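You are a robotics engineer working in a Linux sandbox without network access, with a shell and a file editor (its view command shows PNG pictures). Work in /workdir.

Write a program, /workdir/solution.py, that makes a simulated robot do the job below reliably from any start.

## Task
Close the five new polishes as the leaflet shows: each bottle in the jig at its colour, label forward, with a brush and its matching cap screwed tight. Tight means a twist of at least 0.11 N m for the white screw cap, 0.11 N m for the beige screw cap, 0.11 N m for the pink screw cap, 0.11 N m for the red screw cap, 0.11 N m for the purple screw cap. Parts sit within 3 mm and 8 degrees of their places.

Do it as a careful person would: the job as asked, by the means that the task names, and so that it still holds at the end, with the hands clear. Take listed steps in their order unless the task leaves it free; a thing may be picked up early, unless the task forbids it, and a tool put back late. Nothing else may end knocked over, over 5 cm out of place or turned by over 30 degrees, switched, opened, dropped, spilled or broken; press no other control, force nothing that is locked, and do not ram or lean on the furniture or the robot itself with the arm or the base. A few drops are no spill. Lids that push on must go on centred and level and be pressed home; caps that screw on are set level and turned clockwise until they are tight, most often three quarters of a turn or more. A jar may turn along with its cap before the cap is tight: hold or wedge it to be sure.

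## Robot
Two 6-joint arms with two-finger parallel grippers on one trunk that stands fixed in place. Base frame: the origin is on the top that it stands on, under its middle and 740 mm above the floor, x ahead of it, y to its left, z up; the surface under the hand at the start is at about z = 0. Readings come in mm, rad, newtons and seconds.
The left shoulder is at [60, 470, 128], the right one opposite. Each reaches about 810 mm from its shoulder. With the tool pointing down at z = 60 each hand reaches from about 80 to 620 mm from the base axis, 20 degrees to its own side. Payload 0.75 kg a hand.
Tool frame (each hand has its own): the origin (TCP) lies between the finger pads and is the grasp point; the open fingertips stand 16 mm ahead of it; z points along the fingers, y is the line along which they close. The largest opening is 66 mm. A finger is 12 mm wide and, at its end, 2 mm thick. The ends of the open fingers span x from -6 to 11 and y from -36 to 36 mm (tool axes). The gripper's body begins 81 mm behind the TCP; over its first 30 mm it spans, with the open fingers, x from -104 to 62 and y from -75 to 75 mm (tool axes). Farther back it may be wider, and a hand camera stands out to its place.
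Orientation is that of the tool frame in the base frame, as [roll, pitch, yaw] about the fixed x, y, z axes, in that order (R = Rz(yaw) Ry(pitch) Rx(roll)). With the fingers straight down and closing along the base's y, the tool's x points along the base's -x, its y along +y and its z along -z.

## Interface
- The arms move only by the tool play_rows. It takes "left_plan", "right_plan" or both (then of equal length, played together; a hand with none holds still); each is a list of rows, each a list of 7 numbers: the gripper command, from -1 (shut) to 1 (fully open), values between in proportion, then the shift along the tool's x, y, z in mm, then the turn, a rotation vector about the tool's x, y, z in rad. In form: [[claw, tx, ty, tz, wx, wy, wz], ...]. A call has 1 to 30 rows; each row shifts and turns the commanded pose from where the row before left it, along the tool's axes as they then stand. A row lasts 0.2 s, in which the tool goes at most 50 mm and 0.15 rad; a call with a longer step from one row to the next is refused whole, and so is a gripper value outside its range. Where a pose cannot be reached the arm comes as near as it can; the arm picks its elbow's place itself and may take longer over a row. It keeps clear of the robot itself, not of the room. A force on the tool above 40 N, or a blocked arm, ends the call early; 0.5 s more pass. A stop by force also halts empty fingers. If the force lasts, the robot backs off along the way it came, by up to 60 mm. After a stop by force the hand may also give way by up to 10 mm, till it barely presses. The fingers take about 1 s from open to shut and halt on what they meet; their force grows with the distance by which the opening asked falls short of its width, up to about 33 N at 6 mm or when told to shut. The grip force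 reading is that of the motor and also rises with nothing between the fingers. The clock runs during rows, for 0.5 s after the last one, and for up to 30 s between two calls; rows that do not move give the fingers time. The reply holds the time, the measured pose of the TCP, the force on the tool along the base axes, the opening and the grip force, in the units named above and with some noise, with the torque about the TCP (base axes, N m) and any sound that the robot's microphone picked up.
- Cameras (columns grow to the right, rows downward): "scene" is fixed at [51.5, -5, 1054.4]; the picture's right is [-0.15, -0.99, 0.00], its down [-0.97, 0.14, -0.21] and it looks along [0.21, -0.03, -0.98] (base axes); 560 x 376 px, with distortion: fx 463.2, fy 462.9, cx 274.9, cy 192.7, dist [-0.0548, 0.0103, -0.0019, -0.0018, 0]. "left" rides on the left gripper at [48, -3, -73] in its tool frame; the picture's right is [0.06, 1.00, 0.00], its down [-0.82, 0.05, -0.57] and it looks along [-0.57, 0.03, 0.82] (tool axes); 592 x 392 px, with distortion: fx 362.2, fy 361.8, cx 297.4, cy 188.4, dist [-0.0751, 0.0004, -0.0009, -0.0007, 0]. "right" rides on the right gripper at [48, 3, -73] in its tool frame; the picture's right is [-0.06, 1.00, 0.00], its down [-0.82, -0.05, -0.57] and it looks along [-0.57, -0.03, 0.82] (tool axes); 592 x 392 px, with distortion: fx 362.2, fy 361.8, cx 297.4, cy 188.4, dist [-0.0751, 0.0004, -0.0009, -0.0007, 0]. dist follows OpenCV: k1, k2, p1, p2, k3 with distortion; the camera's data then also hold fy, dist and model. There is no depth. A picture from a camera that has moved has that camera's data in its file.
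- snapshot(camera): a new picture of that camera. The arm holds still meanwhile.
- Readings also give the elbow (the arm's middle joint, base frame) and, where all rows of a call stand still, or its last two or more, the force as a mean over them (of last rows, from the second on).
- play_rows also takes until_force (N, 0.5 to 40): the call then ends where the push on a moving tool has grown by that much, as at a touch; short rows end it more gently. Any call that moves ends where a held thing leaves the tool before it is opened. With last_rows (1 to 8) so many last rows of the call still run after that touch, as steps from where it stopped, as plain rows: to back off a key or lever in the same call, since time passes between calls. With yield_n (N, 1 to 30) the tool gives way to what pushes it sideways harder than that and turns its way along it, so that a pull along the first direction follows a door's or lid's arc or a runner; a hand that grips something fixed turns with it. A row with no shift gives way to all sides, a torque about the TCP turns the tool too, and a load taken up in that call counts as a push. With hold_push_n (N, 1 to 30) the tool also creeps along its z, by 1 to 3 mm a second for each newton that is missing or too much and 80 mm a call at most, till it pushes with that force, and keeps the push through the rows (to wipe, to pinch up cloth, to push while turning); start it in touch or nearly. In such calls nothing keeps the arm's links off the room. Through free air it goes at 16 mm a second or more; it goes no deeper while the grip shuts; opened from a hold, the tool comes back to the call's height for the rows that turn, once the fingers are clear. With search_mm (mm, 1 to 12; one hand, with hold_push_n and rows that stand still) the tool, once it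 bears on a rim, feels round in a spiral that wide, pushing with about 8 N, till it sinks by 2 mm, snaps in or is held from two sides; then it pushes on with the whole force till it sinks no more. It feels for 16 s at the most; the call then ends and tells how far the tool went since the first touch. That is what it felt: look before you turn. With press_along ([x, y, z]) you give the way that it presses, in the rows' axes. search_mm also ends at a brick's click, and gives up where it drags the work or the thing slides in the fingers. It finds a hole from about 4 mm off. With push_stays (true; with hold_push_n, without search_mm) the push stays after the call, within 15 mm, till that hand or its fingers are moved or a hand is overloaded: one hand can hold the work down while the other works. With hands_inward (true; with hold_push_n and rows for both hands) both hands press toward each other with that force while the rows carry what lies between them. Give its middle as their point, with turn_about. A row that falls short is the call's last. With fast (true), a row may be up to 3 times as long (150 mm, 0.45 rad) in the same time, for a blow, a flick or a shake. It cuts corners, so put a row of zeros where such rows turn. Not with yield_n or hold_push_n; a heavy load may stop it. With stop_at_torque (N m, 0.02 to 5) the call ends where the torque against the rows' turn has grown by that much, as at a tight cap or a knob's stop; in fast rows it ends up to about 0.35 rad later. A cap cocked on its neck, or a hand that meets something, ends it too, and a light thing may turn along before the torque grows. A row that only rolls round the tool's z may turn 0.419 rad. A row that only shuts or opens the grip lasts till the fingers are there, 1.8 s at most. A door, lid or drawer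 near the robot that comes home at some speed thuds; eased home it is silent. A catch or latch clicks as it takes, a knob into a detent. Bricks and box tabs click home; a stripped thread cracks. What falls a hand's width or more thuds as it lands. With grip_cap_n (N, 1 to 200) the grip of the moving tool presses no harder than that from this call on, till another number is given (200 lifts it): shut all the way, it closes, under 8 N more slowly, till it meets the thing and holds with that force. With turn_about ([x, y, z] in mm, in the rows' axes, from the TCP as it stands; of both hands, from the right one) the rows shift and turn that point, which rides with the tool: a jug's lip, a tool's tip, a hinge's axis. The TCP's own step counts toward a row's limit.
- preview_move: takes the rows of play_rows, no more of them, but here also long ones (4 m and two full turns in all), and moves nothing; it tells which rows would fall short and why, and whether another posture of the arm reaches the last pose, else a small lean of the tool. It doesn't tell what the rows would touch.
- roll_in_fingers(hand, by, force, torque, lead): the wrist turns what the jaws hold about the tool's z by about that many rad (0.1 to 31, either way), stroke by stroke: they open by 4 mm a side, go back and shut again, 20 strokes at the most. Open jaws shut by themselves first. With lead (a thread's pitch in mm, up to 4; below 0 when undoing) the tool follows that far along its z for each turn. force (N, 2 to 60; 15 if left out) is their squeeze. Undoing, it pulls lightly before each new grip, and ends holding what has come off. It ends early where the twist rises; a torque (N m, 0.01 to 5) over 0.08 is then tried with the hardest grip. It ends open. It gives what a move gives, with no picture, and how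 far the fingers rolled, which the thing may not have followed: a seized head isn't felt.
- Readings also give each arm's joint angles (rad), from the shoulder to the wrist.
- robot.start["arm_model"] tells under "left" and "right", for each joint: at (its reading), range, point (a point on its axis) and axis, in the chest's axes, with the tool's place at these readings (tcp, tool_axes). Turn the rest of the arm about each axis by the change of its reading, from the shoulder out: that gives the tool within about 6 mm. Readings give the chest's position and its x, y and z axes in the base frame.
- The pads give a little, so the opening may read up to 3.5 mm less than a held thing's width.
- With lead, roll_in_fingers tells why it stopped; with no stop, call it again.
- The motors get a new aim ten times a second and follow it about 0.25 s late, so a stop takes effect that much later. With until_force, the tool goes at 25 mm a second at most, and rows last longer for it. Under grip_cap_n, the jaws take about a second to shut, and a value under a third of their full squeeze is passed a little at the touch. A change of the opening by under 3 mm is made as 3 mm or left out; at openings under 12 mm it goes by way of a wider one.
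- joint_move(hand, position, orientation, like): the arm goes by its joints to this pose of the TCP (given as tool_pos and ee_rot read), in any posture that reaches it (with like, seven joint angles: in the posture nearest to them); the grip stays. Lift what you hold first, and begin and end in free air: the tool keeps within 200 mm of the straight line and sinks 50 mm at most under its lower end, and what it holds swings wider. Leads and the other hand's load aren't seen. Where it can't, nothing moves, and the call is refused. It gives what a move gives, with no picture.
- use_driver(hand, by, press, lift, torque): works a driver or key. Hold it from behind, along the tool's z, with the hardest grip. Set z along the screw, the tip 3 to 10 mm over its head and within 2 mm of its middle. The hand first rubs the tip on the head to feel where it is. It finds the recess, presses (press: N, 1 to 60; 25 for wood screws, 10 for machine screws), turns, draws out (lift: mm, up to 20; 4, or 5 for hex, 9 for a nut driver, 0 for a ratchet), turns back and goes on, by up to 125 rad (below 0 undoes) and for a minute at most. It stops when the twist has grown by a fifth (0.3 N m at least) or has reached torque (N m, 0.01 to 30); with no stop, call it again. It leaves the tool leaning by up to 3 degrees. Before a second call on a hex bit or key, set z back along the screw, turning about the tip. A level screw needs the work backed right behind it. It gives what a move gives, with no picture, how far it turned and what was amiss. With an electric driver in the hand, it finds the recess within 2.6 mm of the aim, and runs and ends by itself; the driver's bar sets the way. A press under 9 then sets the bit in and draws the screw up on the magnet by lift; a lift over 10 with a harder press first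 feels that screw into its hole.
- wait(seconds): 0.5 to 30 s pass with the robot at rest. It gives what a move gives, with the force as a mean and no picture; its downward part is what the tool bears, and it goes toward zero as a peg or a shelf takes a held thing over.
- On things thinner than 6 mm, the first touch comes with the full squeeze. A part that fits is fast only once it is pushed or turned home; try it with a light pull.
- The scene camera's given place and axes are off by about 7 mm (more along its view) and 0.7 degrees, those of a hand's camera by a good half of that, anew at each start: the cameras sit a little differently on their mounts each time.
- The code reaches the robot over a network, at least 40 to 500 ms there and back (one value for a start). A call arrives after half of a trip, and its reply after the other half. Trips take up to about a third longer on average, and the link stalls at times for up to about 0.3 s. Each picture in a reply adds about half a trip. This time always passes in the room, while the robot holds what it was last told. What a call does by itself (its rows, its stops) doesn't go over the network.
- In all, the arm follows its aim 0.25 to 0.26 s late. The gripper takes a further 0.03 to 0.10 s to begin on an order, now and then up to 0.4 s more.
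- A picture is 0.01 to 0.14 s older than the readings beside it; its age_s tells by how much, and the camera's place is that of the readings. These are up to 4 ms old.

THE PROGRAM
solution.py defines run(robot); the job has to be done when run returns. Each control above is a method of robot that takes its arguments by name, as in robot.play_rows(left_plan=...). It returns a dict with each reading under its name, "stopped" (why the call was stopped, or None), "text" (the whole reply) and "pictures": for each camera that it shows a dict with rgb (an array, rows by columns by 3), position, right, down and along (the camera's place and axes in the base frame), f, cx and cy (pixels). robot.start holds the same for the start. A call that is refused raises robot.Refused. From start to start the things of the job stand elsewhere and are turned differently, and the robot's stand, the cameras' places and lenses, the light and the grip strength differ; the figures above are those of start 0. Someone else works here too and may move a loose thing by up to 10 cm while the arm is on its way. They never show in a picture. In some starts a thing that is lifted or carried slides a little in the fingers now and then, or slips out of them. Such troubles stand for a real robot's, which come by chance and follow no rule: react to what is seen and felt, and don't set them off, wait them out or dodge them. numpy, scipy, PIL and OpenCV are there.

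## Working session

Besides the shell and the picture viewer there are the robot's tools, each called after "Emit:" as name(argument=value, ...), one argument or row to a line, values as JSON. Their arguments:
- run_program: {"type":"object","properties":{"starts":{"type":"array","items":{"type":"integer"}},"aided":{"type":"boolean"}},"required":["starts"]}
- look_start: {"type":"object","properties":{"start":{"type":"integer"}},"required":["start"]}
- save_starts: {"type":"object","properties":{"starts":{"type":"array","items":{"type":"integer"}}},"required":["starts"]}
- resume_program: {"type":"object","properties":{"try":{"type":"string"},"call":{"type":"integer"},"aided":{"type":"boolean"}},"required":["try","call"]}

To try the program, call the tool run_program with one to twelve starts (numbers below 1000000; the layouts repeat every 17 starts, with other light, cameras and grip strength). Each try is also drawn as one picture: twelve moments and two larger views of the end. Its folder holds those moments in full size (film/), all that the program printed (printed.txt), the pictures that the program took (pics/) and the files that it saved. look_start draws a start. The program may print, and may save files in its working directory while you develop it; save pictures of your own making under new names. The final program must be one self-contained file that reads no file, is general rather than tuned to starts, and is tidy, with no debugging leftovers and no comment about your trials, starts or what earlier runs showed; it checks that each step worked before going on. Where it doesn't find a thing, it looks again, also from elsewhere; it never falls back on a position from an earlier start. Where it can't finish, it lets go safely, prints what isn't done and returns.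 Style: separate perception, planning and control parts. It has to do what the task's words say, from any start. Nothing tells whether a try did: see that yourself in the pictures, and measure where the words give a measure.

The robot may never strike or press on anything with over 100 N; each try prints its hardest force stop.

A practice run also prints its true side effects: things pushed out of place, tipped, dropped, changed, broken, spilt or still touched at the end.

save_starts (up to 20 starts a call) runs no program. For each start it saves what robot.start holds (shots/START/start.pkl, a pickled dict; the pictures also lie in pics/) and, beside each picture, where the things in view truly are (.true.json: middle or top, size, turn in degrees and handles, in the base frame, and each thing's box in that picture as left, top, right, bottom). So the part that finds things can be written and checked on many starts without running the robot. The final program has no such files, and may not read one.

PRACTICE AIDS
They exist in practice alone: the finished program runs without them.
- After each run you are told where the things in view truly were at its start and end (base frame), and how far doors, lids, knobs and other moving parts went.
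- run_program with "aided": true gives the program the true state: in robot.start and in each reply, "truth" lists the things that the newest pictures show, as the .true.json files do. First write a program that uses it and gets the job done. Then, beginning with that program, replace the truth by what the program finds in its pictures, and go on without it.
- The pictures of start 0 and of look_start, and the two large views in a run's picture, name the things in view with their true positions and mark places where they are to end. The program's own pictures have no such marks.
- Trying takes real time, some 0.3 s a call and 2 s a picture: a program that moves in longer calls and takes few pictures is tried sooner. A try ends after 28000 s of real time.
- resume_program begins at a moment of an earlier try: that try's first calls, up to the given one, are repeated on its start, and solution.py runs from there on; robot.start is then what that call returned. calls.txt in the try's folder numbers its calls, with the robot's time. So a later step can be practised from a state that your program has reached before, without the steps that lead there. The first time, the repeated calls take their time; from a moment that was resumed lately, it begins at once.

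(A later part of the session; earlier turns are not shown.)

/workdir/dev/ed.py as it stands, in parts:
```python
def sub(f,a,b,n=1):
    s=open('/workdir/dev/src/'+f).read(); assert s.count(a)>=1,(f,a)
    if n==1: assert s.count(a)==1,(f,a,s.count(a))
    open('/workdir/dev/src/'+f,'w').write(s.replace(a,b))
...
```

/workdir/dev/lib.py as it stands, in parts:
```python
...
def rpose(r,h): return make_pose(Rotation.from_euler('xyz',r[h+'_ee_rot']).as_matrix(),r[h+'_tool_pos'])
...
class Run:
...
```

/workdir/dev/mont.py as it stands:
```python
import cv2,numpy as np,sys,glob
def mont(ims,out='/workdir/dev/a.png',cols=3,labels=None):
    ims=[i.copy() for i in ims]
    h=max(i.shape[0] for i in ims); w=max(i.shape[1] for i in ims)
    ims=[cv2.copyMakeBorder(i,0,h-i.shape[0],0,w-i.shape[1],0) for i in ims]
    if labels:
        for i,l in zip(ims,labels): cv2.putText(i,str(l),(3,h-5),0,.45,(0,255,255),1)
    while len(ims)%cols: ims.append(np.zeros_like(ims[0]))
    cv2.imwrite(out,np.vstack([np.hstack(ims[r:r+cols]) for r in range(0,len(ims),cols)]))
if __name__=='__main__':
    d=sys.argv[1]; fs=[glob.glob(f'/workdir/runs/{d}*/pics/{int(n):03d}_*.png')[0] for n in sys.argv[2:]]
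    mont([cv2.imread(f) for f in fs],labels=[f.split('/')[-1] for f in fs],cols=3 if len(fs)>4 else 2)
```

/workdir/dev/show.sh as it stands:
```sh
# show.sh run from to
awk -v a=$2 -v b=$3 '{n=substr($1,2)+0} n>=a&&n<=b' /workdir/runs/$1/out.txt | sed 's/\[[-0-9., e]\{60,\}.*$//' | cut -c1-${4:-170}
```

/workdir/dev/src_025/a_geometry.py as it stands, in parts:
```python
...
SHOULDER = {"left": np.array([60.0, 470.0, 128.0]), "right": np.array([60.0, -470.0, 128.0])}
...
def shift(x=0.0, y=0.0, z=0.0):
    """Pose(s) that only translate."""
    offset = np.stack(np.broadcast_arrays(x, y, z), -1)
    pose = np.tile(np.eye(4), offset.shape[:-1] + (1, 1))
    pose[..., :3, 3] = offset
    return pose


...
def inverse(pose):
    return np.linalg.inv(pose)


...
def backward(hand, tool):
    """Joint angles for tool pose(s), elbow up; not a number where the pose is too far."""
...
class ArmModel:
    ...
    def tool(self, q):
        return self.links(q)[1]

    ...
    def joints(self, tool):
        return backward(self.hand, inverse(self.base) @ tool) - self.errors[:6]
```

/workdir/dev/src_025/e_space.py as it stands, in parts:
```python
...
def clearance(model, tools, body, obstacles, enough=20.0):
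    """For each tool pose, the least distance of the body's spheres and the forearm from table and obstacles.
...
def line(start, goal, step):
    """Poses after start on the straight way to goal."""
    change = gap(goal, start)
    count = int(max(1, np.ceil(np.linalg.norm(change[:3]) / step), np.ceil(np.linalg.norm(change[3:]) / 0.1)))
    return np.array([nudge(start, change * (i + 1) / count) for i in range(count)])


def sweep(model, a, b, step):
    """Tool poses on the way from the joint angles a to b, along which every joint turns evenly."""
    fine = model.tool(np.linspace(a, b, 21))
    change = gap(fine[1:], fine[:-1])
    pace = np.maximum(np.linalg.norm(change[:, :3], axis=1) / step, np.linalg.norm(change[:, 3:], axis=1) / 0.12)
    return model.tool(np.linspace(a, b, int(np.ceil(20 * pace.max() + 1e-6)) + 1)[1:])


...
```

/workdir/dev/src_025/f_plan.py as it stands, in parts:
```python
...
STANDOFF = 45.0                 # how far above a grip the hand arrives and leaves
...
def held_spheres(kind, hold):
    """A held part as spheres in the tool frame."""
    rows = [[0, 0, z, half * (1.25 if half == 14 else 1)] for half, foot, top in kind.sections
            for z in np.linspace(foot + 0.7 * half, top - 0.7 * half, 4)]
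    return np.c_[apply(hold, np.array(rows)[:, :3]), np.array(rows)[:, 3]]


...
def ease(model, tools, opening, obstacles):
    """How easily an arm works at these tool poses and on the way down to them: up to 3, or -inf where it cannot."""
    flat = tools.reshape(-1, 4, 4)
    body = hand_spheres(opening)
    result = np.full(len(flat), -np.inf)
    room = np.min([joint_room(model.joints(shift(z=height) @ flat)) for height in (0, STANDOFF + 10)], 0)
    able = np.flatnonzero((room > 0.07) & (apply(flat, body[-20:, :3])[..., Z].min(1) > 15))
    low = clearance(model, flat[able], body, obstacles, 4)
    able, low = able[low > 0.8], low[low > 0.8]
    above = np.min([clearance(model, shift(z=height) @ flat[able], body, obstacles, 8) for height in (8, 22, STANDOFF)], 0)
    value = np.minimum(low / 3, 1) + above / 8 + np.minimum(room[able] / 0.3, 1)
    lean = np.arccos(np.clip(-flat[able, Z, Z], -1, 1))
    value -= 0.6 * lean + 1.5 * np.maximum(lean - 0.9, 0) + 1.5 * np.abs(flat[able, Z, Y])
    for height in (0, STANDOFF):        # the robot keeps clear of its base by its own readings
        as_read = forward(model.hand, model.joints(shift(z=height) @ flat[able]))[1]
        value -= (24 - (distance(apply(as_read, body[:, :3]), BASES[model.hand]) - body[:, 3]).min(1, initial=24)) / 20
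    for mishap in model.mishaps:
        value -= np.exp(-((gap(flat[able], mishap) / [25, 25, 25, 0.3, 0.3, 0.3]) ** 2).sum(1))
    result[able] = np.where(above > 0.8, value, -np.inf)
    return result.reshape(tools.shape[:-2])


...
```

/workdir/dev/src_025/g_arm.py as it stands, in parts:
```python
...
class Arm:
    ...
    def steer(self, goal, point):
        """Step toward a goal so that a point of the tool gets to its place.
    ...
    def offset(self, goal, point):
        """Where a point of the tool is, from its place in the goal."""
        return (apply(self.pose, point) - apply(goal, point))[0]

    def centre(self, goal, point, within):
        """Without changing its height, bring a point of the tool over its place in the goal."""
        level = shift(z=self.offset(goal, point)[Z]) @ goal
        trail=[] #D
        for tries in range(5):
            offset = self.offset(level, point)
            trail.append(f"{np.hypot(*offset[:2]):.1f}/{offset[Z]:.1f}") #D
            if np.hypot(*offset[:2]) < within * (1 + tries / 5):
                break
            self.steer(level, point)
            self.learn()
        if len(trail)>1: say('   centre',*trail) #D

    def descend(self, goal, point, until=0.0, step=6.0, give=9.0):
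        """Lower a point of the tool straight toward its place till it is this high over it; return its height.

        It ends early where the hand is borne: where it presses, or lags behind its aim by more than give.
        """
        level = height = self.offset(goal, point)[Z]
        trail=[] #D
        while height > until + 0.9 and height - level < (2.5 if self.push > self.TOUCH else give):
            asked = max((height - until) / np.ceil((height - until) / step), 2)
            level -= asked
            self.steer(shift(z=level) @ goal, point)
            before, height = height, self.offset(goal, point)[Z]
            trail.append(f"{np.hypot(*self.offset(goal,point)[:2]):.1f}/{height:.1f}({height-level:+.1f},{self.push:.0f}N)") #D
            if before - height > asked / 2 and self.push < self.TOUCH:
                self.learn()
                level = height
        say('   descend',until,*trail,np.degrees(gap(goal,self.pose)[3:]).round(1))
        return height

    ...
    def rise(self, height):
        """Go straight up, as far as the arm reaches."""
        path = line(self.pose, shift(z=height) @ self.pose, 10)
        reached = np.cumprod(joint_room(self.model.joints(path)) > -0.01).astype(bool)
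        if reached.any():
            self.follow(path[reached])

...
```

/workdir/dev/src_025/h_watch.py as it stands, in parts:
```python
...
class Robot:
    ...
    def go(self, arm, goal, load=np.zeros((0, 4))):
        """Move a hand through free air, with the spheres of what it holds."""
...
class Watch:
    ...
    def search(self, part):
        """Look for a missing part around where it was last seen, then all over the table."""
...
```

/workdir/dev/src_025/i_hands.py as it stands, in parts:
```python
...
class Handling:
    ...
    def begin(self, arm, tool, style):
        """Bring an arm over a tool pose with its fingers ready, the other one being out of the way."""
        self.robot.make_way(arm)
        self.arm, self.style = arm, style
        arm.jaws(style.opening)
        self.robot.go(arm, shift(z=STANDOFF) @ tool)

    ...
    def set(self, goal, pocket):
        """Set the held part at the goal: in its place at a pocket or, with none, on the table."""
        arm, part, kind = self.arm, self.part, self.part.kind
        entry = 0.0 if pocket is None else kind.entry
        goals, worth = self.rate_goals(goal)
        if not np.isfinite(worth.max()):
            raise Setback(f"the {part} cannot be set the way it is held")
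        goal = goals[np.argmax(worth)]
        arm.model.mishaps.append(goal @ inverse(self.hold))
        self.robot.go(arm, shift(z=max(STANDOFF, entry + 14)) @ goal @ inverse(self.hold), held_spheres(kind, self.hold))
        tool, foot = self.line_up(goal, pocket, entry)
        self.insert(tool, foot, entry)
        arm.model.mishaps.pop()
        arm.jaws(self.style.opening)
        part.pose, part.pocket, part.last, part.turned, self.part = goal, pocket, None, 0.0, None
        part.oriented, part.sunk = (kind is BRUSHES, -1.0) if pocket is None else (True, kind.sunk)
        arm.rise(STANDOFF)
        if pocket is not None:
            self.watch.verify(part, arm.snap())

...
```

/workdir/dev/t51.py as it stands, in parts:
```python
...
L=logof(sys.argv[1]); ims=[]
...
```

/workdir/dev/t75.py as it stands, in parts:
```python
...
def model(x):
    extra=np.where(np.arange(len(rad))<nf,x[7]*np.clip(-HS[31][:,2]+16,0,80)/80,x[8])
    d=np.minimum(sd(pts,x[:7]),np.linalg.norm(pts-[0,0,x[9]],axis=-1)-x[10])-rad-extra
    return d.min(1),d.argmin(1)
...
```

```bash
cd /workdir/dev; cat > e1.py <<'E'
from ed import *
sub('e_space.py','''def sweep(model, a, b, step):''','''def raised(model, tools, height):
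    """Tool poses this much higher on the way by which a hand comes and goes: plumb or, beside its base, along the fingers."""
    beside = np.linalg.norm(tools[..., :2, 3] - SHOULDER[model.hand][:2], axis=-1, keepdims=True) < 160
    aside = beside * tools[..., :2, Z] / np.minimum(tools[..., Z:3, Z], -0.5)
    return shift(height * aside[..., X], height * aside[..., Y], height) @ tools


def sweep(model, a, b, step):''')
sub('f_plan.py','model.joints(shift(z=height) @ flat)) for height in (0, STANDOFF + 10)','model.joints(raised(model, flat, height))) for height in (0, STANDOFF + 10)')
sub('f_plan.py','clearance(model, shift(z=height) @ flat[able], body, obstacles, 8)','clearance(model, raised(model, flat[able], height), body, obstacles, 8)')
sub('f_plan.py','model.joints(shift(z=height) @ flat[able]))[1]','model.joints(raised(model, flat[able], height)))[1]')
sub('g_arm.py','level = shift(z=self.offset(goal, point)[Z]) @ goal','level = raised(self.model, goal, self.offset(goal, point)[Z])')
sub('g_arm.py','self.steer(shift(z=level) @ goal, point)','self.steer(raised(self.model, goal, level), point)')
sub('g_arm.py','''"""Go straight up, as far as the arm reaches."""
        path = line(self.pose, shift(z=height) @ self.pose, 10)''','''"""Go up, as far as the arm reaches."""
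        path = line(self.pose, raised(self.model, self.pose, height), 10)''')
sub('i_hands.py','self.robot.go(arm, shift(z=STANDOFF) @ tool)','self.robot.go(arm, raised(arm.model, tool, STANDOFF))')
sub('i_hands.py','''        arm.model.mishaps.append(goal @ inverse(self.hold))
        self.robot.go(arm, shift(z=max(STANDOFF, entry + 14)) @ goal @ inverse(self.hold), held_spheres(kind, self.hold))''','''        tool = goal @ inverse(self.hold)
        arm.model.mishaps.append(tool)
        self.robot.go(arm, raised(arm.model, tool, max(STANDOFF, entry + 14)), held_spheres(kind, self.hold))''')
E
cat ed.py; python e1.py; sh show.sh 025_start36 285 312 260
```

```text
def sub(f,a,b,n=1):
    s=open('/workdir/dev/src/'+f).read(); assert s.count(a)>=1,(f,a)
    if n==1: assert s.count(a)==1,(f,a,s.count(a))
    open('/workdir/dev/src/'+f,'w').write(s.replace(a,b))
def between(f,a,b,new):
    s=open('/workdir/dev/src/'+f).read(); assert s.count(a)==1,(f,a,s.count(a)); i=s.index(a); j=len(s) if b is None else s.index(b,i)
    open('/workdir/dev/src/'+f,'w').write(s[:i]+new+s[j:])
[285]      alt 0.62 0.61 [-0.75  2.74  0.18]
[285]   HOLD brush [ 0.22  0.35  0.49 -0.12 -0.32  0.05]  
[287]      alt 0.59 0.59 [ 1.23 -1.89  0.14]
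[287]   HOLD brush [ 0.53 -0.06 -0.28 -0.01  0.51  0.  ]  
[287]   AIM [0.54 0.35 0.12] 0.4 0.53
[287]   over 52.5 [-2.24 -2.63 39.76]
[287]    descend 52.5 [ 2.6 -0.2  0.2]
[289]    centre 3.5/0.0 4.2/4.4 1.3/-0.5
[290]      alt 0.46 0.61 [ 0.17  0.5  10.33]
[290]   HOLD brush [ 0.89 -0.18 -0.19  0.04  0.45 -0.02]  
[290]   AIM [ 0.19 -0.36 -0.02] 0.63 0.5
[290]   over 44.5 [ 1.62  1.03 39.  ]
[290]    descend 44.5 [-0.2  0.3 -0.1]
[294]    centre 1.9/-0.0 1.2/0.1 1.1/5.0 2.4/3.3 1.2/-0.1
[295]      alt 0.48 0.63 [ 0.11  0.44 10.4 ]
[295]   HOLD brush [ 0.92 -0.16 -0.17  0.06  0.44 -0.03]  
[295]   AIM [-0.63 -0.02 -0.  ] 0.65 0.52
[295]   over 44.5 [ 0.62  0.86 38.87]
[295]    descend 44.5 [-0.6  0.  -0.1]
[296]    centre 1.1/-0.0 0.3/0.0
[298]    descend 0.0 0.3/38.9(+4.9,5N) 1.7/38.3(+9.2,10N) [-1.2  0.5 -0. ]
[299]    !! stopped in row 2 (right hand): it sank and bears again, or is held from two []
[299]   FELT [-0.33  0.34 25.04] , 0.0], [0.0, 0.0, 1.0]] stopped in row 2 (right hand): it sank and bears again, or is held from two sides; the commanded pose is now the measured one
[301]    descend 0.0 1.8/24.6(+3.8,2N) 4.0/23.8(+7.8,2N) [-0.7  0.3 -0. ]
[302]    !! stopped in row 2 (right hand): it sank and bears again, or is held from two []
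[302]   FELT [ 0.73  4.25 -0.91] , 0.0], [0.0, 0.0, 1.0]] stopped in row 2 (right hand): it sank and bears again, or is held from two sides; the commanded pose is now the measured one
[302]    descend 0.0 [0.2 0.2 0.2]
[306]   SEAT brush [0.13 1.01 0.32] 0.48
[310]   SEAT brush [ 1.18  1.03 -0.34] 0.0
[312]   SEAT brush [ 2.17  1.53 -1.36] 0.16
```

```bash
cd /workdir/dev; cat lib.py t57.py t68.py t78.py t51.py exp5.py devlog.py; ls ../runs | tail -30
```

```text
import glob,pickle,os,sys,time
_src=''.join(open(f).read() for f in sorted(glob.glob('/workdir/dev/src/[a-z]_*.py')) if 'shapes0' not in f)
exec(compile(_src,'sol','exec'))
open('/tmp/sol','w').write(_src)
from mont import mont
np.set_printoptions(precision=2,suppress=True,linewidth=200)
RUNS=['012_start0','012_start15']+[f'013_start{s}' for s in (1,2,4,5,7,9,11,12,13,14,16)]
def rpose(r,h): return make_pose(Rotation.from_euler('xyz',r[h+'_ee_rot']).as_matrix(),r[h+'_tool_pos'])
def say(*a): print(*a)
def dec(p): return p if p['rgb'].ndim==3 else {**p,'rgb':cv2.imdecode(p['rgb'],1)}
def logof(run):
    f=open(f'/workdir/runs/{run}/log.pkl','rb'); L=[]
    try:
        while True: L.append(pickle.load(f))
    except (EOFError,pickle.UnpicklingError): pass
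    return L[0] if isinstance(L[0],list) else L
def outof(run): return open(f'/workdir/runs/{run}/out.txt').read()
def calof(run):
    import ast,re
    return {h:np.array(e) for h,e in ast.literal_eval(re.findall(r'CAL (.*)',outof(run))[-1]).items()}
class Run:
    def __init__(s,run):
        s.name=run; s.L=logof(run); st=s.L[0][2]; s.out=outof(run)
        s.M={h:ArmModel(h,inverse(rpose(st,h))@camera_pose(st['pictures'][h])) for h in HANDS}
        for h,e in calof(run).items(): s.M[h].set_errors(e)
        s.snaps=[i for i,(n,k,r) in enumerate(s.L) if n=='snapshot']
        for i in s.snaps[:36:3]: s.view(i)
        import re
        m=re.search(r'MAP jig \[(.*?)\] (\S+)',s.out); s.jig=shift(*map(float,m.group(1).split()))@turn(Z,np.radians(float(m.group(2))))
    def view(s,i):
        h=s.L[i][1]['camera']; last=next(r for n,k,r in s.L[i::-1] if 'left_opening' in r)
        v=View(dec(s.L[i][2]['pictures'][h]),s.M[h],last[h+'_opening']); v.call=i; v.truth=s.L[i][2].get('truth'); return v
def load(run,cal=True):
    L=logof(run); s=L[0][2]
    M={h:ArmModel(h,inverse(rpose(s,h))@camera_pose(s['pictures'][h])) for h in HANDS}; V=[]; truth={}
    if cal and os.path.exists(f'/workdir/dev/cal/{run}.pkl'):
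        for h,e in pickle.load(open(f'/workdir/dev/cal/{run}.pkl','rb')).items(): M[h].set_errors(e)
    for i,(n,k,r) in enumerate(L):
        if 'left_tool_pos' in r: last=r
        for t in r.get('truth',[]): truth[t['name']+(str(t['centre']) if 'brush' in t['name'] else '')]=t
        if n=='snapshot':
            for h,p in r['pictures'].items():
                if h!='scene': v=View(dec(p),M[h],last[h+'_opening']); v.tag=r.get('tag'); v.truth=r.get('truth'); v.call=i; V.append(v)
    return M,V,truth
def tpose(t,z=None): return shift(t['centre'][0],t['centre'][1],t['foot_top_z'][0] if z is None else z)@turn(Z,np.radians(t['yaw']))
def crop(v,p,half,size=260,outline=None,pose=None,gamma=1,col=(0,255,0)):
    c=v.project(np.array(p,float)); s=size/(2*half*v.scale(np.array(p,float)))
    A=np.array([[s,0,size/2-s*c[0]],[0,s,size/2-s*c[1]]]); im=cv2.warpAffine(v.picture['rgb'][...,::-1],A,(size,size),flags=cv2.INTER_CUBIC)
    if gamma!=1: im=(255*(im/255.)**gamma).astype(np.uint8)
    if outline is not None:
        S=outline[facing(outline,apply(inverse(pose),v.pose[:3,3])[0])]
        for u in v.project(apply(pose,S[:,POINT]))*s+A[:,2]: cv2.circle(im,tuple(np.round(u).astype(int)),0 if size<400 else 1,col,-1)
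    return im
from lib import *
import re
def scene_of(R):
    sc=Scene(); sc.jig=R.jig; sc.mapped=True
    V=[R.view(i) for i in R.snaps[:36]]
    sc.leaflet,sc.rack=find_leaflet(V),find_rack(V)
    return sc
if __name__=='__main__':
    R=Run('021_start10'); sc=scene_of(R); M=R.M['right']
    i=max(j for j in range(505) if R.L[j][0]=='play_rows'); q=backward('right',rpose(R.L[i][2],'right')); print(q,M.tool(q))
    body=hand_spheres(22)
    for h in (0,20,40,60,90,120,160,210):
        t=shift(z=h)@M.tool(q); print(h,M.joints(t),clearance(M,t[None],body,sc.obstacles()),[round(float((distance(apply(t,body[:,:3]),o)-body[:,3]).min())) for o in sc.obstacles()])
# offline smoke test of Watch and Handling against a kinematic stand-in that returns the nearest logged picture
from lib import *
import lib
R=Run('018_start3'); st=dict(R.L[0][2]); st['pictures']={c:dec(p) for c,p in st['pictures'].items()}
class Fake:
    class Refused(Exception): pass
    def __init__(s):
        s.start=st; s.pose={h:rpose(st,h) for h in HANDS}; s.open={h:66. for h in HANDS}; s.n=0; s.held=None; s.tw=0
        s.pics=[(R.L[i][1]['camera'],R.L[i][2]['pictures'][R.L[i][1]['camera']]) for i in R.snaps]
    def play_rows(s,**k):
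        r=dict(st); s.n+=1
        if s.n>900: raise KeyboardInterrupt
        for h in HANDS:
            for row in k.get(h+'_plan',[]):
                s.pose[h]=s.pose[h]@make_pose(Rotation.from_rotvec(row[4:]).as_matrix(),row[1:4]); s.open[h]=max((row[0]+1)*33,s.held or 0)
            r[h+'_tool_pos']=s.pose[h][:3,3]; r[h+'_ee_rot']=Rotation.from_matrix(s.pose[h][:3,:3]).as_euler('xyz'); r[h+'_opening']=s.open[h]
        import json; json.dumps(k); r['stopped']=None; r['text']=''; return r
    def snapshot(s,camera):
        want=s.pose[camera]@R.M[camera].mount
        p=min((p for c,p in s.pics if c==camera),key=lambda p:np.linalg.norm(gap(camera_pose(p),want)*[1,1,1,150,150,150]))
        return {'pictures':{camera:dec(p)}}
lib.say=lambda *a:None; say=lib.say
F=Fake(); job=Job(F); sc=job.scene; W=job.watch; H=job.handling
for a in job.robot.arms: a.model.set_errors(R.M[a.hand].errors); a.model.table_tints=list(R.M[a.hand].table_tints)
sc.jig=R.jig; n=int([l for l in R.out.split('\n') if 'MAP' in l][0].split(']')[0][1:])
V=[R.view(i) for i in R.snaps if i<=n]; sc.leaflet,sc.rack=find_leaflet(V),find_rack(V)
for b,h in zip(sc.brushes,HOLES): b.pose,b.sunk=sc.rack@shift(*h),BRUSHES.sunk
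for pair in zip(sc.bottles,sc.caps): W.recognise(V,pair)
sc.mapped=True; Watch.SURVEY=Watch.SURVEY[:1]; Watch.WIDER=()
def tryit(name,f):
    t=time.time()
    try: f(); print(name,'ok',round(time.time()-t),F.n)
    except Setback as s: print(name,'setback',s,round(time.time()-t),F.n); H.get_clear()
for part,pocket in ((sc.bottles[4],4),(sc.brushes[0],4),(sc.caps[4],4)):
    keep=dict(vars(part)); F.held=part.kind.width-0.8
    tryit(f'study {part}',lambda:W.study(part))
    vars(part).update(keep); part.oriented=True; obs=W.observe; W.observe=lambda v,t=None:True
    tryit('carry',lambda:H.carry(job.plan([part],pocket)))
    vars(part).update(keep); part.oriented=True
    if part.kind is CAPS:
        def pd(): H.grasp(job.plan([part],pocket)); H.get_clear(); H.put_down()
        tryit('put_down',pd)
    W.observe=obs; part.pose=sc.seat(part.kind,pocket); part.last=None; W.lose(part); tryit('search',lambda:W.search(part)); print(part.pocket,part.pose is not None)
    part.pose,part.pocket,part.sunk,part.last=sc.seat(part.kind,pocket),pocket,part.kind.sunk,None
W.verify=lambda p,v:None
tryit('screw',lambda:H.screw(sc.caps[4])); Arm.twist=0.3; tryit('tighten',lambda:print(H.tighten(9))); tryit('feel',H.arm.feel); job.finish()
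from t57 import *
import time
for run,kind,col,pocket in (('023_start19',CAPS,4,4),('023_start26',CAPS,0,0),('023_start100005',CAPS,2,2),('023_start100005',BOTTLES,3,3)):
    R=Run(run); sc=scene_of(R); part=(sc.caps if kind is CAPS else sc.bottles)[col]
    i=int(re.findall(r'\[(\d+)\] SETBACK (?:no hand can bring the '+str(part)+'|the right arm was stopped)',R.out)[0 if '26' in run else 1])
    V=[R.view(j) for j in [j for j in R.snaps if j<=i][-2:]]
    W=Watch(None,sc); g,l=best_first(W.guesses(V,part))[0]; part.pose=g.pose; part.oriented=True
    for p in range(5):
        for b in (sc.bottles,sc.brushes,sc.caps):
            if p!=pocket or (kind is CAPS and b is not sc.caps): b[p].pose=sc.seat(b[p].kind,p); b[p].pocket=p
    t=time.time(); m=plan(list(R.M.values()),sc,[part],pocket); print(run,part.middle,round(l,2),round(time.time()-t,1),'s',m and (m.model.hand,m.style.by_ends,m.style.leeway,m.pocket,round(m.worth,2),(part.pose@m.grip)[:3,1:].T.ravel(),m.goal[:3,2:].T.ravel()))
    for st in (Style(kind),Style(kind,True),Style(kind,True,4.)):
        P=Planner(list(R.M.values()),sc,part,st); print('   ',st.by_ends,[round(t.max(),2) for t in P.taking.values()])
    print(apply(inverse(sc.leaflet),part.middle),part.pose[:3,Z],sc.leaflet[:3,X])
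from lib import *
import sys
# t51 run calls... : montage of snapshots
L=logof(sys.argv[1]); ims=[]
for i in map(int,sys.argv[2:]):
    while L[i][0]!='snapshot': i+=1
    p=list(L[i][2]['pictures'].values())[0]
    im=dec(p)['rgb'][...,::-1].copy(); cv2.putText(im,str(i),(5,20),0,0.7,(0,255,0),2); ims.append(im)
while len(ims)%3: ims.append(0*ims[0])
cv2.imwrite('a.png',np.vstack([np.hstack(ims[j:j+3]) for j in range(0,len(ims),3)]))


import os as _os
_START=int(_os.getcwd().split('start')[-1])
if _START>=100000:
    _rng=np.random.default_rng(_START); _DROPS={}
    _set0=Handling.set; _line0=Handling.line_up
    def _drop(H,why):
        arm=H.arm; say('DROP',why,H.part,arm.pose[:3,3]); _DROPS[H.part]=1
        arm.jaws(0); raise Setback('test drop')
    def _set(H,goal,pocket):
        if H.part not in _DROPS and len(_DROPS)<5 and _rng.random()<0.3:
            arm=H.arm; kind=H.part.kind; goals,worth=H.rate_goals(goal); g=goals[np.argmax(worth)]
            body=np.vstack([hand_spheres(arm.opening),held_spheres(kind,H.hold)])
            path=route(arm.model,arm.pose,shift(z=max(STANDOFF,kind.entry+14))@g@inverse(H.hold),body,H.scene.obstacles())
            if path is not None:
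                n=int(_rng.integers(1,len(path)+1))
                if n>2: arm.follow(path[:n-2],rest=0)
                arm.width=kind.width+6; arm.follow(path[max(n-2,0):n],rest=4); _drop(H,f'{n}/{len(path)}')
        return _set0(H,goal,pocket)
    def _line(H,goal,pocket,entry):
        r=_line0(H,goal,pocket,entry)
        if H.part not in _DROPS and len(_DROPS)<5 and _rng.random()<0.08:
            H.arm.jaws(H.part.kind.width+6); _drop(H,'over')
        return r
    Handling.set=_set; Handling.line_up=_line


import pickle as _pk, time as _tm
_N=[0]; _OUT=open('out.txt','w'); _LOGF=open('log.pkl','wb'); _TRUTH={}
np.set_printoptions(precision=2,suppress=True,linewidth=200,legacy='1.25')
def say(*a): print(f'[{_N[0]-1}]',*a,file=_OUT,flush=True)
def _log(n,k,r):
    r=dict(r); r['pictures']={c:{**p,'rgb':cv2.imencode('.png',p['rgb'])[1]} for c,p in r.get('pictures',{}).items()}
    _pk.dump((n,k,r),_LOGF); _LOGF.flush(); _N[0]+=1
    if 'truth' in r: _TRUTH['last']=r['truth']
class _Spy:
    def __init__(s,r): s.r=r; s.start=r.start; s.Refused=r.Refused; _log('start',{},r.start)
    def __getattr__(s,n):
        f=getattr(s.r,n)
        def g(**k):
            r=f(**k); _log(n,k,r)
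            if r.get('stopped') or 'sound' in r.get('text',''): say('   !!',str(r.get('stopped'))[:75],[l for l in r['text'].split('\n') if 'sound' in l])
            return r
        return g
_run=run
def run(robot):
    t=_tm.process_time()
    try: _run(_Spy(robot))
    except Exception:
        import traceback; say(traceback.format_exc()); print('CRASH',traceback.format_exc().strip().split('\n')[-1])
    finally:
        import resource; say('cpu',_tm.process_time()-t,'MB',resource.getrusage(0).ru_maxrss//1024)
022_start100008
022_start100009
022_start18
022_start19
022_start21
022_start22
022_start26
022_start27
023_start100005
023_start100006
023_start100007
023_start18
023_start19
023_start21
023_start22
023_start26
023_start27
024_start26
025_start100010
025_start100011
025_start100014
025_start100017
025_start25
025_start28
025_start29
025_start31
025_start32
025_start36
025_start43
026_start28
```

```bash
cd /workdir/dev; sh show.sh 025_start36 266 287 260; cat > t80.py <<'E'
from lib import *
R=Run('025_start36'); M=R.M['right']
for i in range(283,304):
    n,k,r=R.L[i]
    if n=='play_rows':
        q=backward('right',rpose(r,'right')); print(i,len(k['right_plan']),M.tool(q)[:3,3],q,r['right_force'],r['right_opening'],r['stopped'])
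E
python t80.py; python t51.py 025_start36 285 287 290 295 306
```

```text
[268]   rack [ 0.23 -0.37  0.07  0.    0.03  0.01] 0.65 0.57
[268]   follow brush 0 False 0.0 [ 0.13 -0.81  0.56] [-0.12 -0.27  0.41 -0.    0.   -0.  ] 0.94
[268]   follow red cap 0 True 90.0 [-0.03 -0.1   0.17] [-0.4   0.34 -0.59 -0.01 -0.02 -0.08] 1.11
[268]   evidence red cap [ 0.37 -1.17] True
[270]   rack [-0.03 -0.73  0.05 -0.    0.03 -0.06] 0.69 0.59
[270]   follow brush 1 False 0.0 [ 0.15  0.15 -0.45] [ 0.24 -0.33  0.15 -0.   -0.    0.  ] 0.97
[270] MOVE brush 0 right  -25.0 25.0 25.0 True 2.2 [ 294.97 -184.75   58.43]
[273]   follow brush 2 False 0.0 [-0.06  0.03  0.05] [ 0.02 -0.41  0.61 -0.01 -0.   -0.  ] 0.93
[273]   follow beige cap 0 True 90.0 [-0.23 -0.27  0.34] [-0.5  -0.41 -0.03  0.01 -0.   -0.49] 1.09
[273]   evidence beige cap [-2.    2.23] True
[273]   follow red cap 1 True 90.0 [-0.06 -0.14  0.24] [-0.42  0.12 -0.01 -0.01 -0.01 -0.19] 1.12
[273]   evidence red cap [ 0.37 -1.16] True
[276]    descend 24 1.9/36.1(+1.7,2N) 0.7/29.7(-0.4,2N) 0.8/23.2(-0.8,3N) [ 0.   0.  -0.2]
[277]   follow brush 3 False 0.0 [-0.09 -0.04 -0.08] [-0.02 -0.62  0.46 -0.01 -0.01  0.  ] 0.92
[277]   follow beige cap 0 True 90.0 [-0.04 -0.31  0.12] [-0.32 -0.4  -0.23  0.01 -0.   -0.31] 1.07
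[277]   evidence beige cap [-2.    2.82] True
[277]   follow red cap 2 False 89.0 [ 0.03 -0.12  0.1 ] [-0.23  0.04 -0.08  0.   -0.   -0.09] 1.1
[282]    descend 0.0 1.0/17.4(-0.1,3N) 0.7/9.7(-1.9,2N) 0.3/6.2(+1.3,2N) 0.5/2.8(-0.3,3N) 0.3/0.4(+0.4,3N) [-0.1  0.1 -0.1]
[283]   gripped brush 10.1 [ 0.31 -0.04  0.26  0.1  -0.2   0.01]
[283]   LOST brush [ 294.81 -184.76   58.4 ]
[285]      alt 0.62 0.61 [-0.75  2.74  0.18]
[285]   HOLD brush [ 0.22  0.35  0.49 -0.12 -0.32  0.05]  
[287]      alt 0.59 0.59 [ 1.23 -1.89  0.14]
[287]   HOLD brush [ 0.53 -0.06 -0.28 -0.01  0.51  0.  ]  
[287]   AIM [0.54 0.35 0.12] 0.4 0.53
[287]   over 52.5 [-2.24 -2.63 39.76]
[287]    descend 52.5 [ 2.6 -0.2  0.2]
283 4 [ 295.82 -187.51   74.5 ] [ 0.66  0.04  2.12  0.6   0.79 -1.51] [0.4, 0.0, 5.6] 10.1 None
284 8 [ 294.21 -188.89  126.02] [ 0.66 -0.05  2.03  0.54  0.95 -1.4 ] [0.5, 0.4, -4.1] 10.1 None
286 15 [249.77 153.59 122.65] [ 1.27  0.94  0.45  0.06  1.28 -0.04] [-2.1, -7.3, -1.3] 10.1 None
288 3 [253.99 155.89 126.94] [ 1.26  0.86  0.59  0.07  1.15 -0.05] [3.9, 13.5, 1.7] 10.1 None
289 3 [252.73 153.79 122.07] [ 1.26  0.85  0.62  0.07  1.15 -0.05] [4.3, 15.7, 2.2] 10.1 None
291 3 [251.53 151.86 122.15] [ 1.26  0.84  0.64  0.07  1.15 -0.05] [5.1, 15.3, 2.5] 10.1 None
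292 3 [251.6  151.82 127.1 ] [ 1.26  0.84  0.62  0.07  1.15 -0.05] [-2.2, -7.4, -3.1] 10.1 None
293 3 [251.45 154.42 125.37] [ 1.26  0.84  0.63  0.08  1.13 -0.05] [3.2, 8.8, 2.6] 10.1 None
294 3 [251.23 153.56 121.96] [ 1.26  0.84  0.65  0.08  1.13 -0.05] [4.7, 12.6, 5.0] 10.1 None
296 3 [250.81 152.93 121.97] [ 1.26  0.84  0.65  0.07  1.13 -0.04] [3.0, 10.3, 4.2] 10.1 None
297 3 [250.6  152.95 121.97] [ 1.26  0.84  0.65  0.07  1.13 -0.04] [3.2, 9.7, 4.4] 10.1 None
298 3 [250.93 153.59 121.39] [ 1.26  0.82  0.68  0.07  1.09 -0.05] [3.3, 11.2, 9.0] 10.1 None
299 2 [249.89 152.36 108.09] [ 1.26  0.81  0.75  0.07  1.04 -0.05] [1.6, 3.2, 2.1] 10.1 stopped in row 2 (right hand): it sank and bears again, or is held from two sides; the commanded pose is now the measured one
300 3 [251.19 154.12 107.72] [ 1.26  0.84  0.7   0.07  1.07 -0.05] [-3.5, -12.3, 1.6] 10.1 None
301 3 [251.79 156.3  106.86] [ 1.26  0.85  0.68  0.07  1.08 -0.05] [-3.1, -11.3, 2.5] 10.1 None
302 2 [251.09 157.89  82.2 ] [ 1.27  0.88  0.7   0.07  1.05 -0.04] [3.9, 12.0, 4.9] 10.1 stopped in row 2 (right hand): it sank and bears again, or is held from two sides; the commanded pose is now the measured one
303 3 [251.07 157.9   82.18] [ 1.27  0.88  0.7   0.07  1.04 -0.04] [2.6, 10.7, 4.7] 10.1 None
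```

View /workdir/dev/a.png

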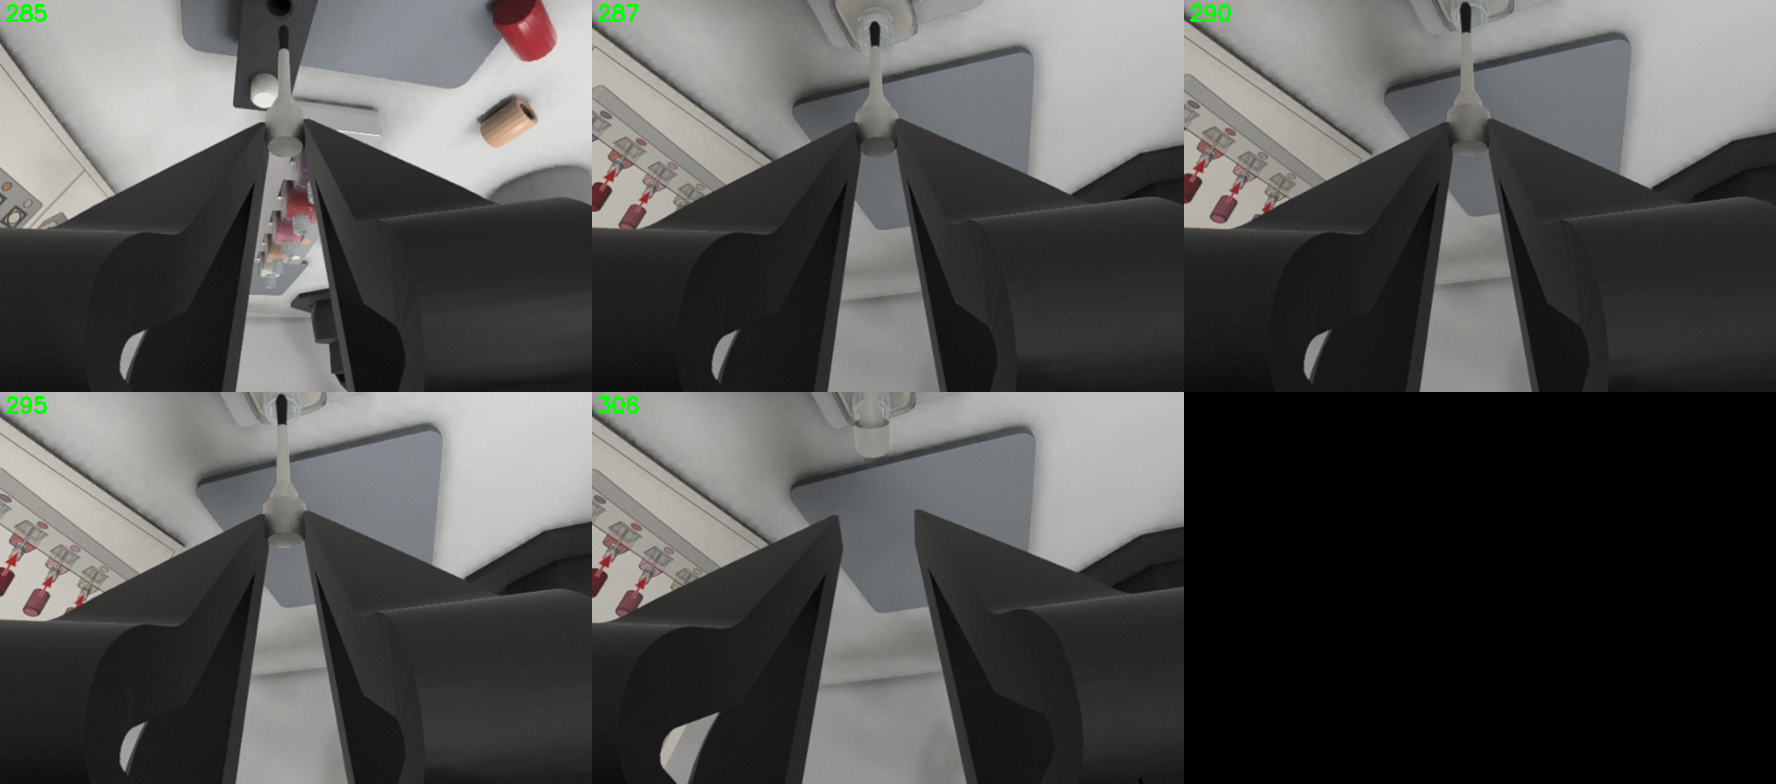

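```bash
cd /workdir/dev; cat > t81.py <<'E'
import glob,re,numpy as np,collections
D=collections.defaultdict(list)
for f in sorted(glob.glob('/workdir/runs/02[2-5]_*/out.txt')):
    first=False
    for l in open(f):
        m=re.search(r'MOVE (.*?) (\d) (left|right)',l)
        if m: kind=m.group(1).split()[-1]; first=True; hand=m.group(3); direct=' True ' in l
        m=re.search(r'over (\S+) \[(.*?)\]',l)
        if m and first:
            first=False; h=float(m.group(1))-12; o=np.array(m.group(2).split(),float)
            D[kind,direct].append((round(o[2]-max(45,h+14),1),round(np.hypot(*o[:2]),1),f.split('/')[3],l.split(']')[0][1:],hand))
for k,v in D.items():
    v.sort(); z=np.array([a[0] for a in v]); print(k,len(v),np.percentile(z,[0,5,25,50,75,95,100]),'xy',np.percentile([a[1] for a in v],[50,95,100])); print(v[:6])
E
python t81.py; grep -c FELT ../runs/02[2-5]_*/out.txt | grep -v ':0'; grep -h "alt " ../runs/02[2-5]_*/out.txt | awk '{d=$4-$3; if (d>0.08) print}' | head -60
```

```text
('bottle', True) 101 [-7.8 -6.9 -4.6 -2.8 -1.4  1.7  6.4] xy [1.7 3.5 5. ]
[(np.float64(-7.8), np.float64(2.8), '023_start22', '146', 'left'), (np.float64(-7.6), np.float64(1.6), '023_start22', '96', 'left'), (np.float64(-7.0), np.float64(0.8), '023_start26', '97', 'left'), (np.float64(-7.0), np.float64(1.1), '023_start19', '98', 'left'), (np.float64(-7.0), np.float64(2.0), '025_start100014', '97', 'left'), (np.float64(-6.9), np.float64(1.7), '025_start31', '135', 'left')]
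('brush', True) 98 [-14.7    -8.8    -5.25   -3.35   -0.425   4.115   6.4  ] xy [1.6   3.415 5.4  ]
[(np.float64(-14.7), np.float64(3.5), '025_start36', '287', 'right'), (np.float64(-14.4), np.float64(3.1), '025_start43', '297', 'right'), (np.float64(-12.3), np.float64(0.5), '025_start100014', '349', 'right'), (np.float64(-11.3), np.float64(1.9), '023_start27', '277', 'right'), (np.float64(-8.8), np.float64(0.5), '023_start22', '385', 'right'), (np.float64(-8.8), np.float64(2.1), '025_start31', '284', 'right')]
('cap', True) 94 [-14.4   -11.14   -5.975  -3.15   -1.25    2.2     5.8  ] xy [1.8  4.17 6.9 ]
[(np.float64(-14.4), np.float64(1.8), '023_start22', '504', 'right'), (np.float64(-12.6), np.float64(1.8), '025_start28', '492', 'right'), (np.float64(-12.6), np.float64(3.3), '025_start36', '855', 'right'), (np.float64(-12.2), np.float64(4.1), '023_start100007', '780', 'right'), (np.float64(-11.4), np.float64(0.8), '025_start100011', '865', 'right'), (np.float64(-11.0), np.float64(5.4), '025_start100014', '1832', 'right')]
('brush', False) 9 [-3.6  -3.28 -1.7   0.5   4.4   6.08  7.2 ] xy [1.8  3.58 4.1 ]
[(np.float64(-3.6), np.float64(1.0), '025_start100010', '696', 'left'), (np.float64(-2.8), np.float64(1.2), '023_start100006', '748', 'right'), (np.float64(-1.7), np.float64(1.7), '025_start100014', '651', 'right'), (np.float64(-0.8), np.float64(2.0), '025_start100010', '807', 'left'), (np.float64(0.5), np.float64(0.6), '023_start100006', '821', 'left'), (np.float64(0.9), np.float64(2.8), '025_start100010', '600', 'left')]
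('cap', False) 21 [-9.9 -8.4 -6.  -3.6 -1.4  0.   1.2] xy [1.3 3.  3.1]
[(np.float64(-9.9), np.float64(0.5), '023_start100006', '1062', 'right'), (np.float64(-8.4), np.float64(0.9), '025_start29', '635', 'right'), (np.float64(-6.6), np.float64(0.2), '025_start100010', '1140', 'right'), (np.float64(-6.6), np.float64(3.0), '025_start100010', '936', 'right'), (np.float64(-6.5), np.float64(1.3), '023_start18', '668', 'right'), (np.float64(-6.0), np.float64(1.2), '025_start43', '785', 'right')]
('bottle', False) 4 [-1.5   -1.185  0.075  1.05   2.225  3.965  4.4  ] xy [1.75  3.105 3.3  ]
[(np.float64(-1.5), np.float64(0.7), '025_start100010', '276', 'right'), (np.float64(0.6), np.float64(1.5), '025_start100011', '196', 'left'), (np.float64(1.5), np.float64(3.3), '025_start100017', '384', 'left'), (np.float64(4.4), np.float64(2.0), '025_start100010', '234', 'right')]
../runs/023_start100005/out.txt:1
../runs/023_start100007/out.txt:3
../runs/023_start18/out.txt:3
../runs/023_start19/out.txt:3
../runs/023_start21/out.txt:2
../runs/023_start22/out.txt:6
../runs/023_start26/out.txt:3
../runs/023_start27/out.txt:1
../runs/025_start100010/out.txt:2
../runs/025_start100011/out.txt:3
../runs/025_start100014/out.txt:4
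../runs/025_start100017/out.txt:4
../runs/025_start25/out.txt:3
../runs/025_start28/out.txt:4
../runs/025_start29/out.txt:1
../runs/025_start32/out.txt:5
../runs/025_start36/out.txt:8
../runs/025_start43/out.txt:4
[606]      alt 0.58 0.69 [-2.59  3.59 -7.36]
[472]      alt 0.62 0.71 [ 4.13 -4.93  5.26]
[480]      alt 0.61 0.71 [ 1.39 -0.03  5.22]
[513]      alt 0.6 0.7 [-1.02  1.5   2.91]
[438]      alt 0.52 0.61 [  5.59  -2.8  -10.14]
[609]      alt 0.72 0.81 [-1.43  1.37  2.78]
[386]      alt 0.43 0.53 [  5.16   8.82 -14.61]
[457]      alt 0.42 0.51 [  6.19   7.83 -14.6 ]
[703]      alt 0.71 0.83 [-2.17  5.07  5.44]
[807]      alt 0.43 0.51 [ -6.04   7.04 -27.32]
[642]      alt 0.47 0.57 [ -2.03   3.19 -12.3 ]
[644]      alt 0.45 0.56 [ -1.96   3.09 -12.29]
[649]      alt 0.47 0.58 [ -1.94   3.05 -12.29]
[440]      alt 0.62 0.71 [0.3  0.76 5.36]
[287]      alt 0.36 0.63 [ 0.4  11.77 -7.62]
[311]      alt 0.47 0.65 [ 2.14  2.76 24.37]
[315]      alt 0.49 0.64 [ 2.06  2.84 24.57]
[318]      alt 0.5 0.65 [ 2.07  2.76 24.52]
[334]      alt 0.46 0.66 [ 4.49  4.52 25.11]
[339]      alt 0.47 0.65 [ 4.47  4.51 24.96]
[342]      alt 0.46 0.65 [ 3.92  4.06 27.45]
[653]      alt 0.48 0.59 [ -3.11   2.89 -17.25]
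[456]      alt 0.48 0.57 [ 6.52 -3.91 -9.89]
[751]      alt 0.65 0.79 [ 1.32 -4.44 -7.49]
[757]      alt 0.66 0.75 [ 1.76 -2.2   2.22]
[358]      alt 0.48 0.56 [ 3.6   0.16 -7.52]
[347]      alt 0.43 0.51 [ 3.26  4.04 -7.57]
[389]      alt 0.6 0.68 [-0.93  2.94 10.03]
[290]      alt 0.46 0.61 [ 0.17  0.5  10.33]
[295]      alt 0.48 0.63 [ 0.11  0.44 10.4 ]
[480]      alt 0.48 0.62 [-0.53  0.83  7.64]
[508]      alt 0.49 0.58 [-0.57  3.09 -2.16]
[775]      alt 0.72 0.81 [-1.07  2.54  5.01]
[100]      alt 0.45 0.58 [1.73 3.57 2.24]
[104]      alt 0.43 0.57 [1.55 3.37 0.12]
[106]      alt 0.43 0.56 [1.57 3.39 0.11]
[211]      alt 0.6 0.69 [-0.01  3.84 -0.11]
```

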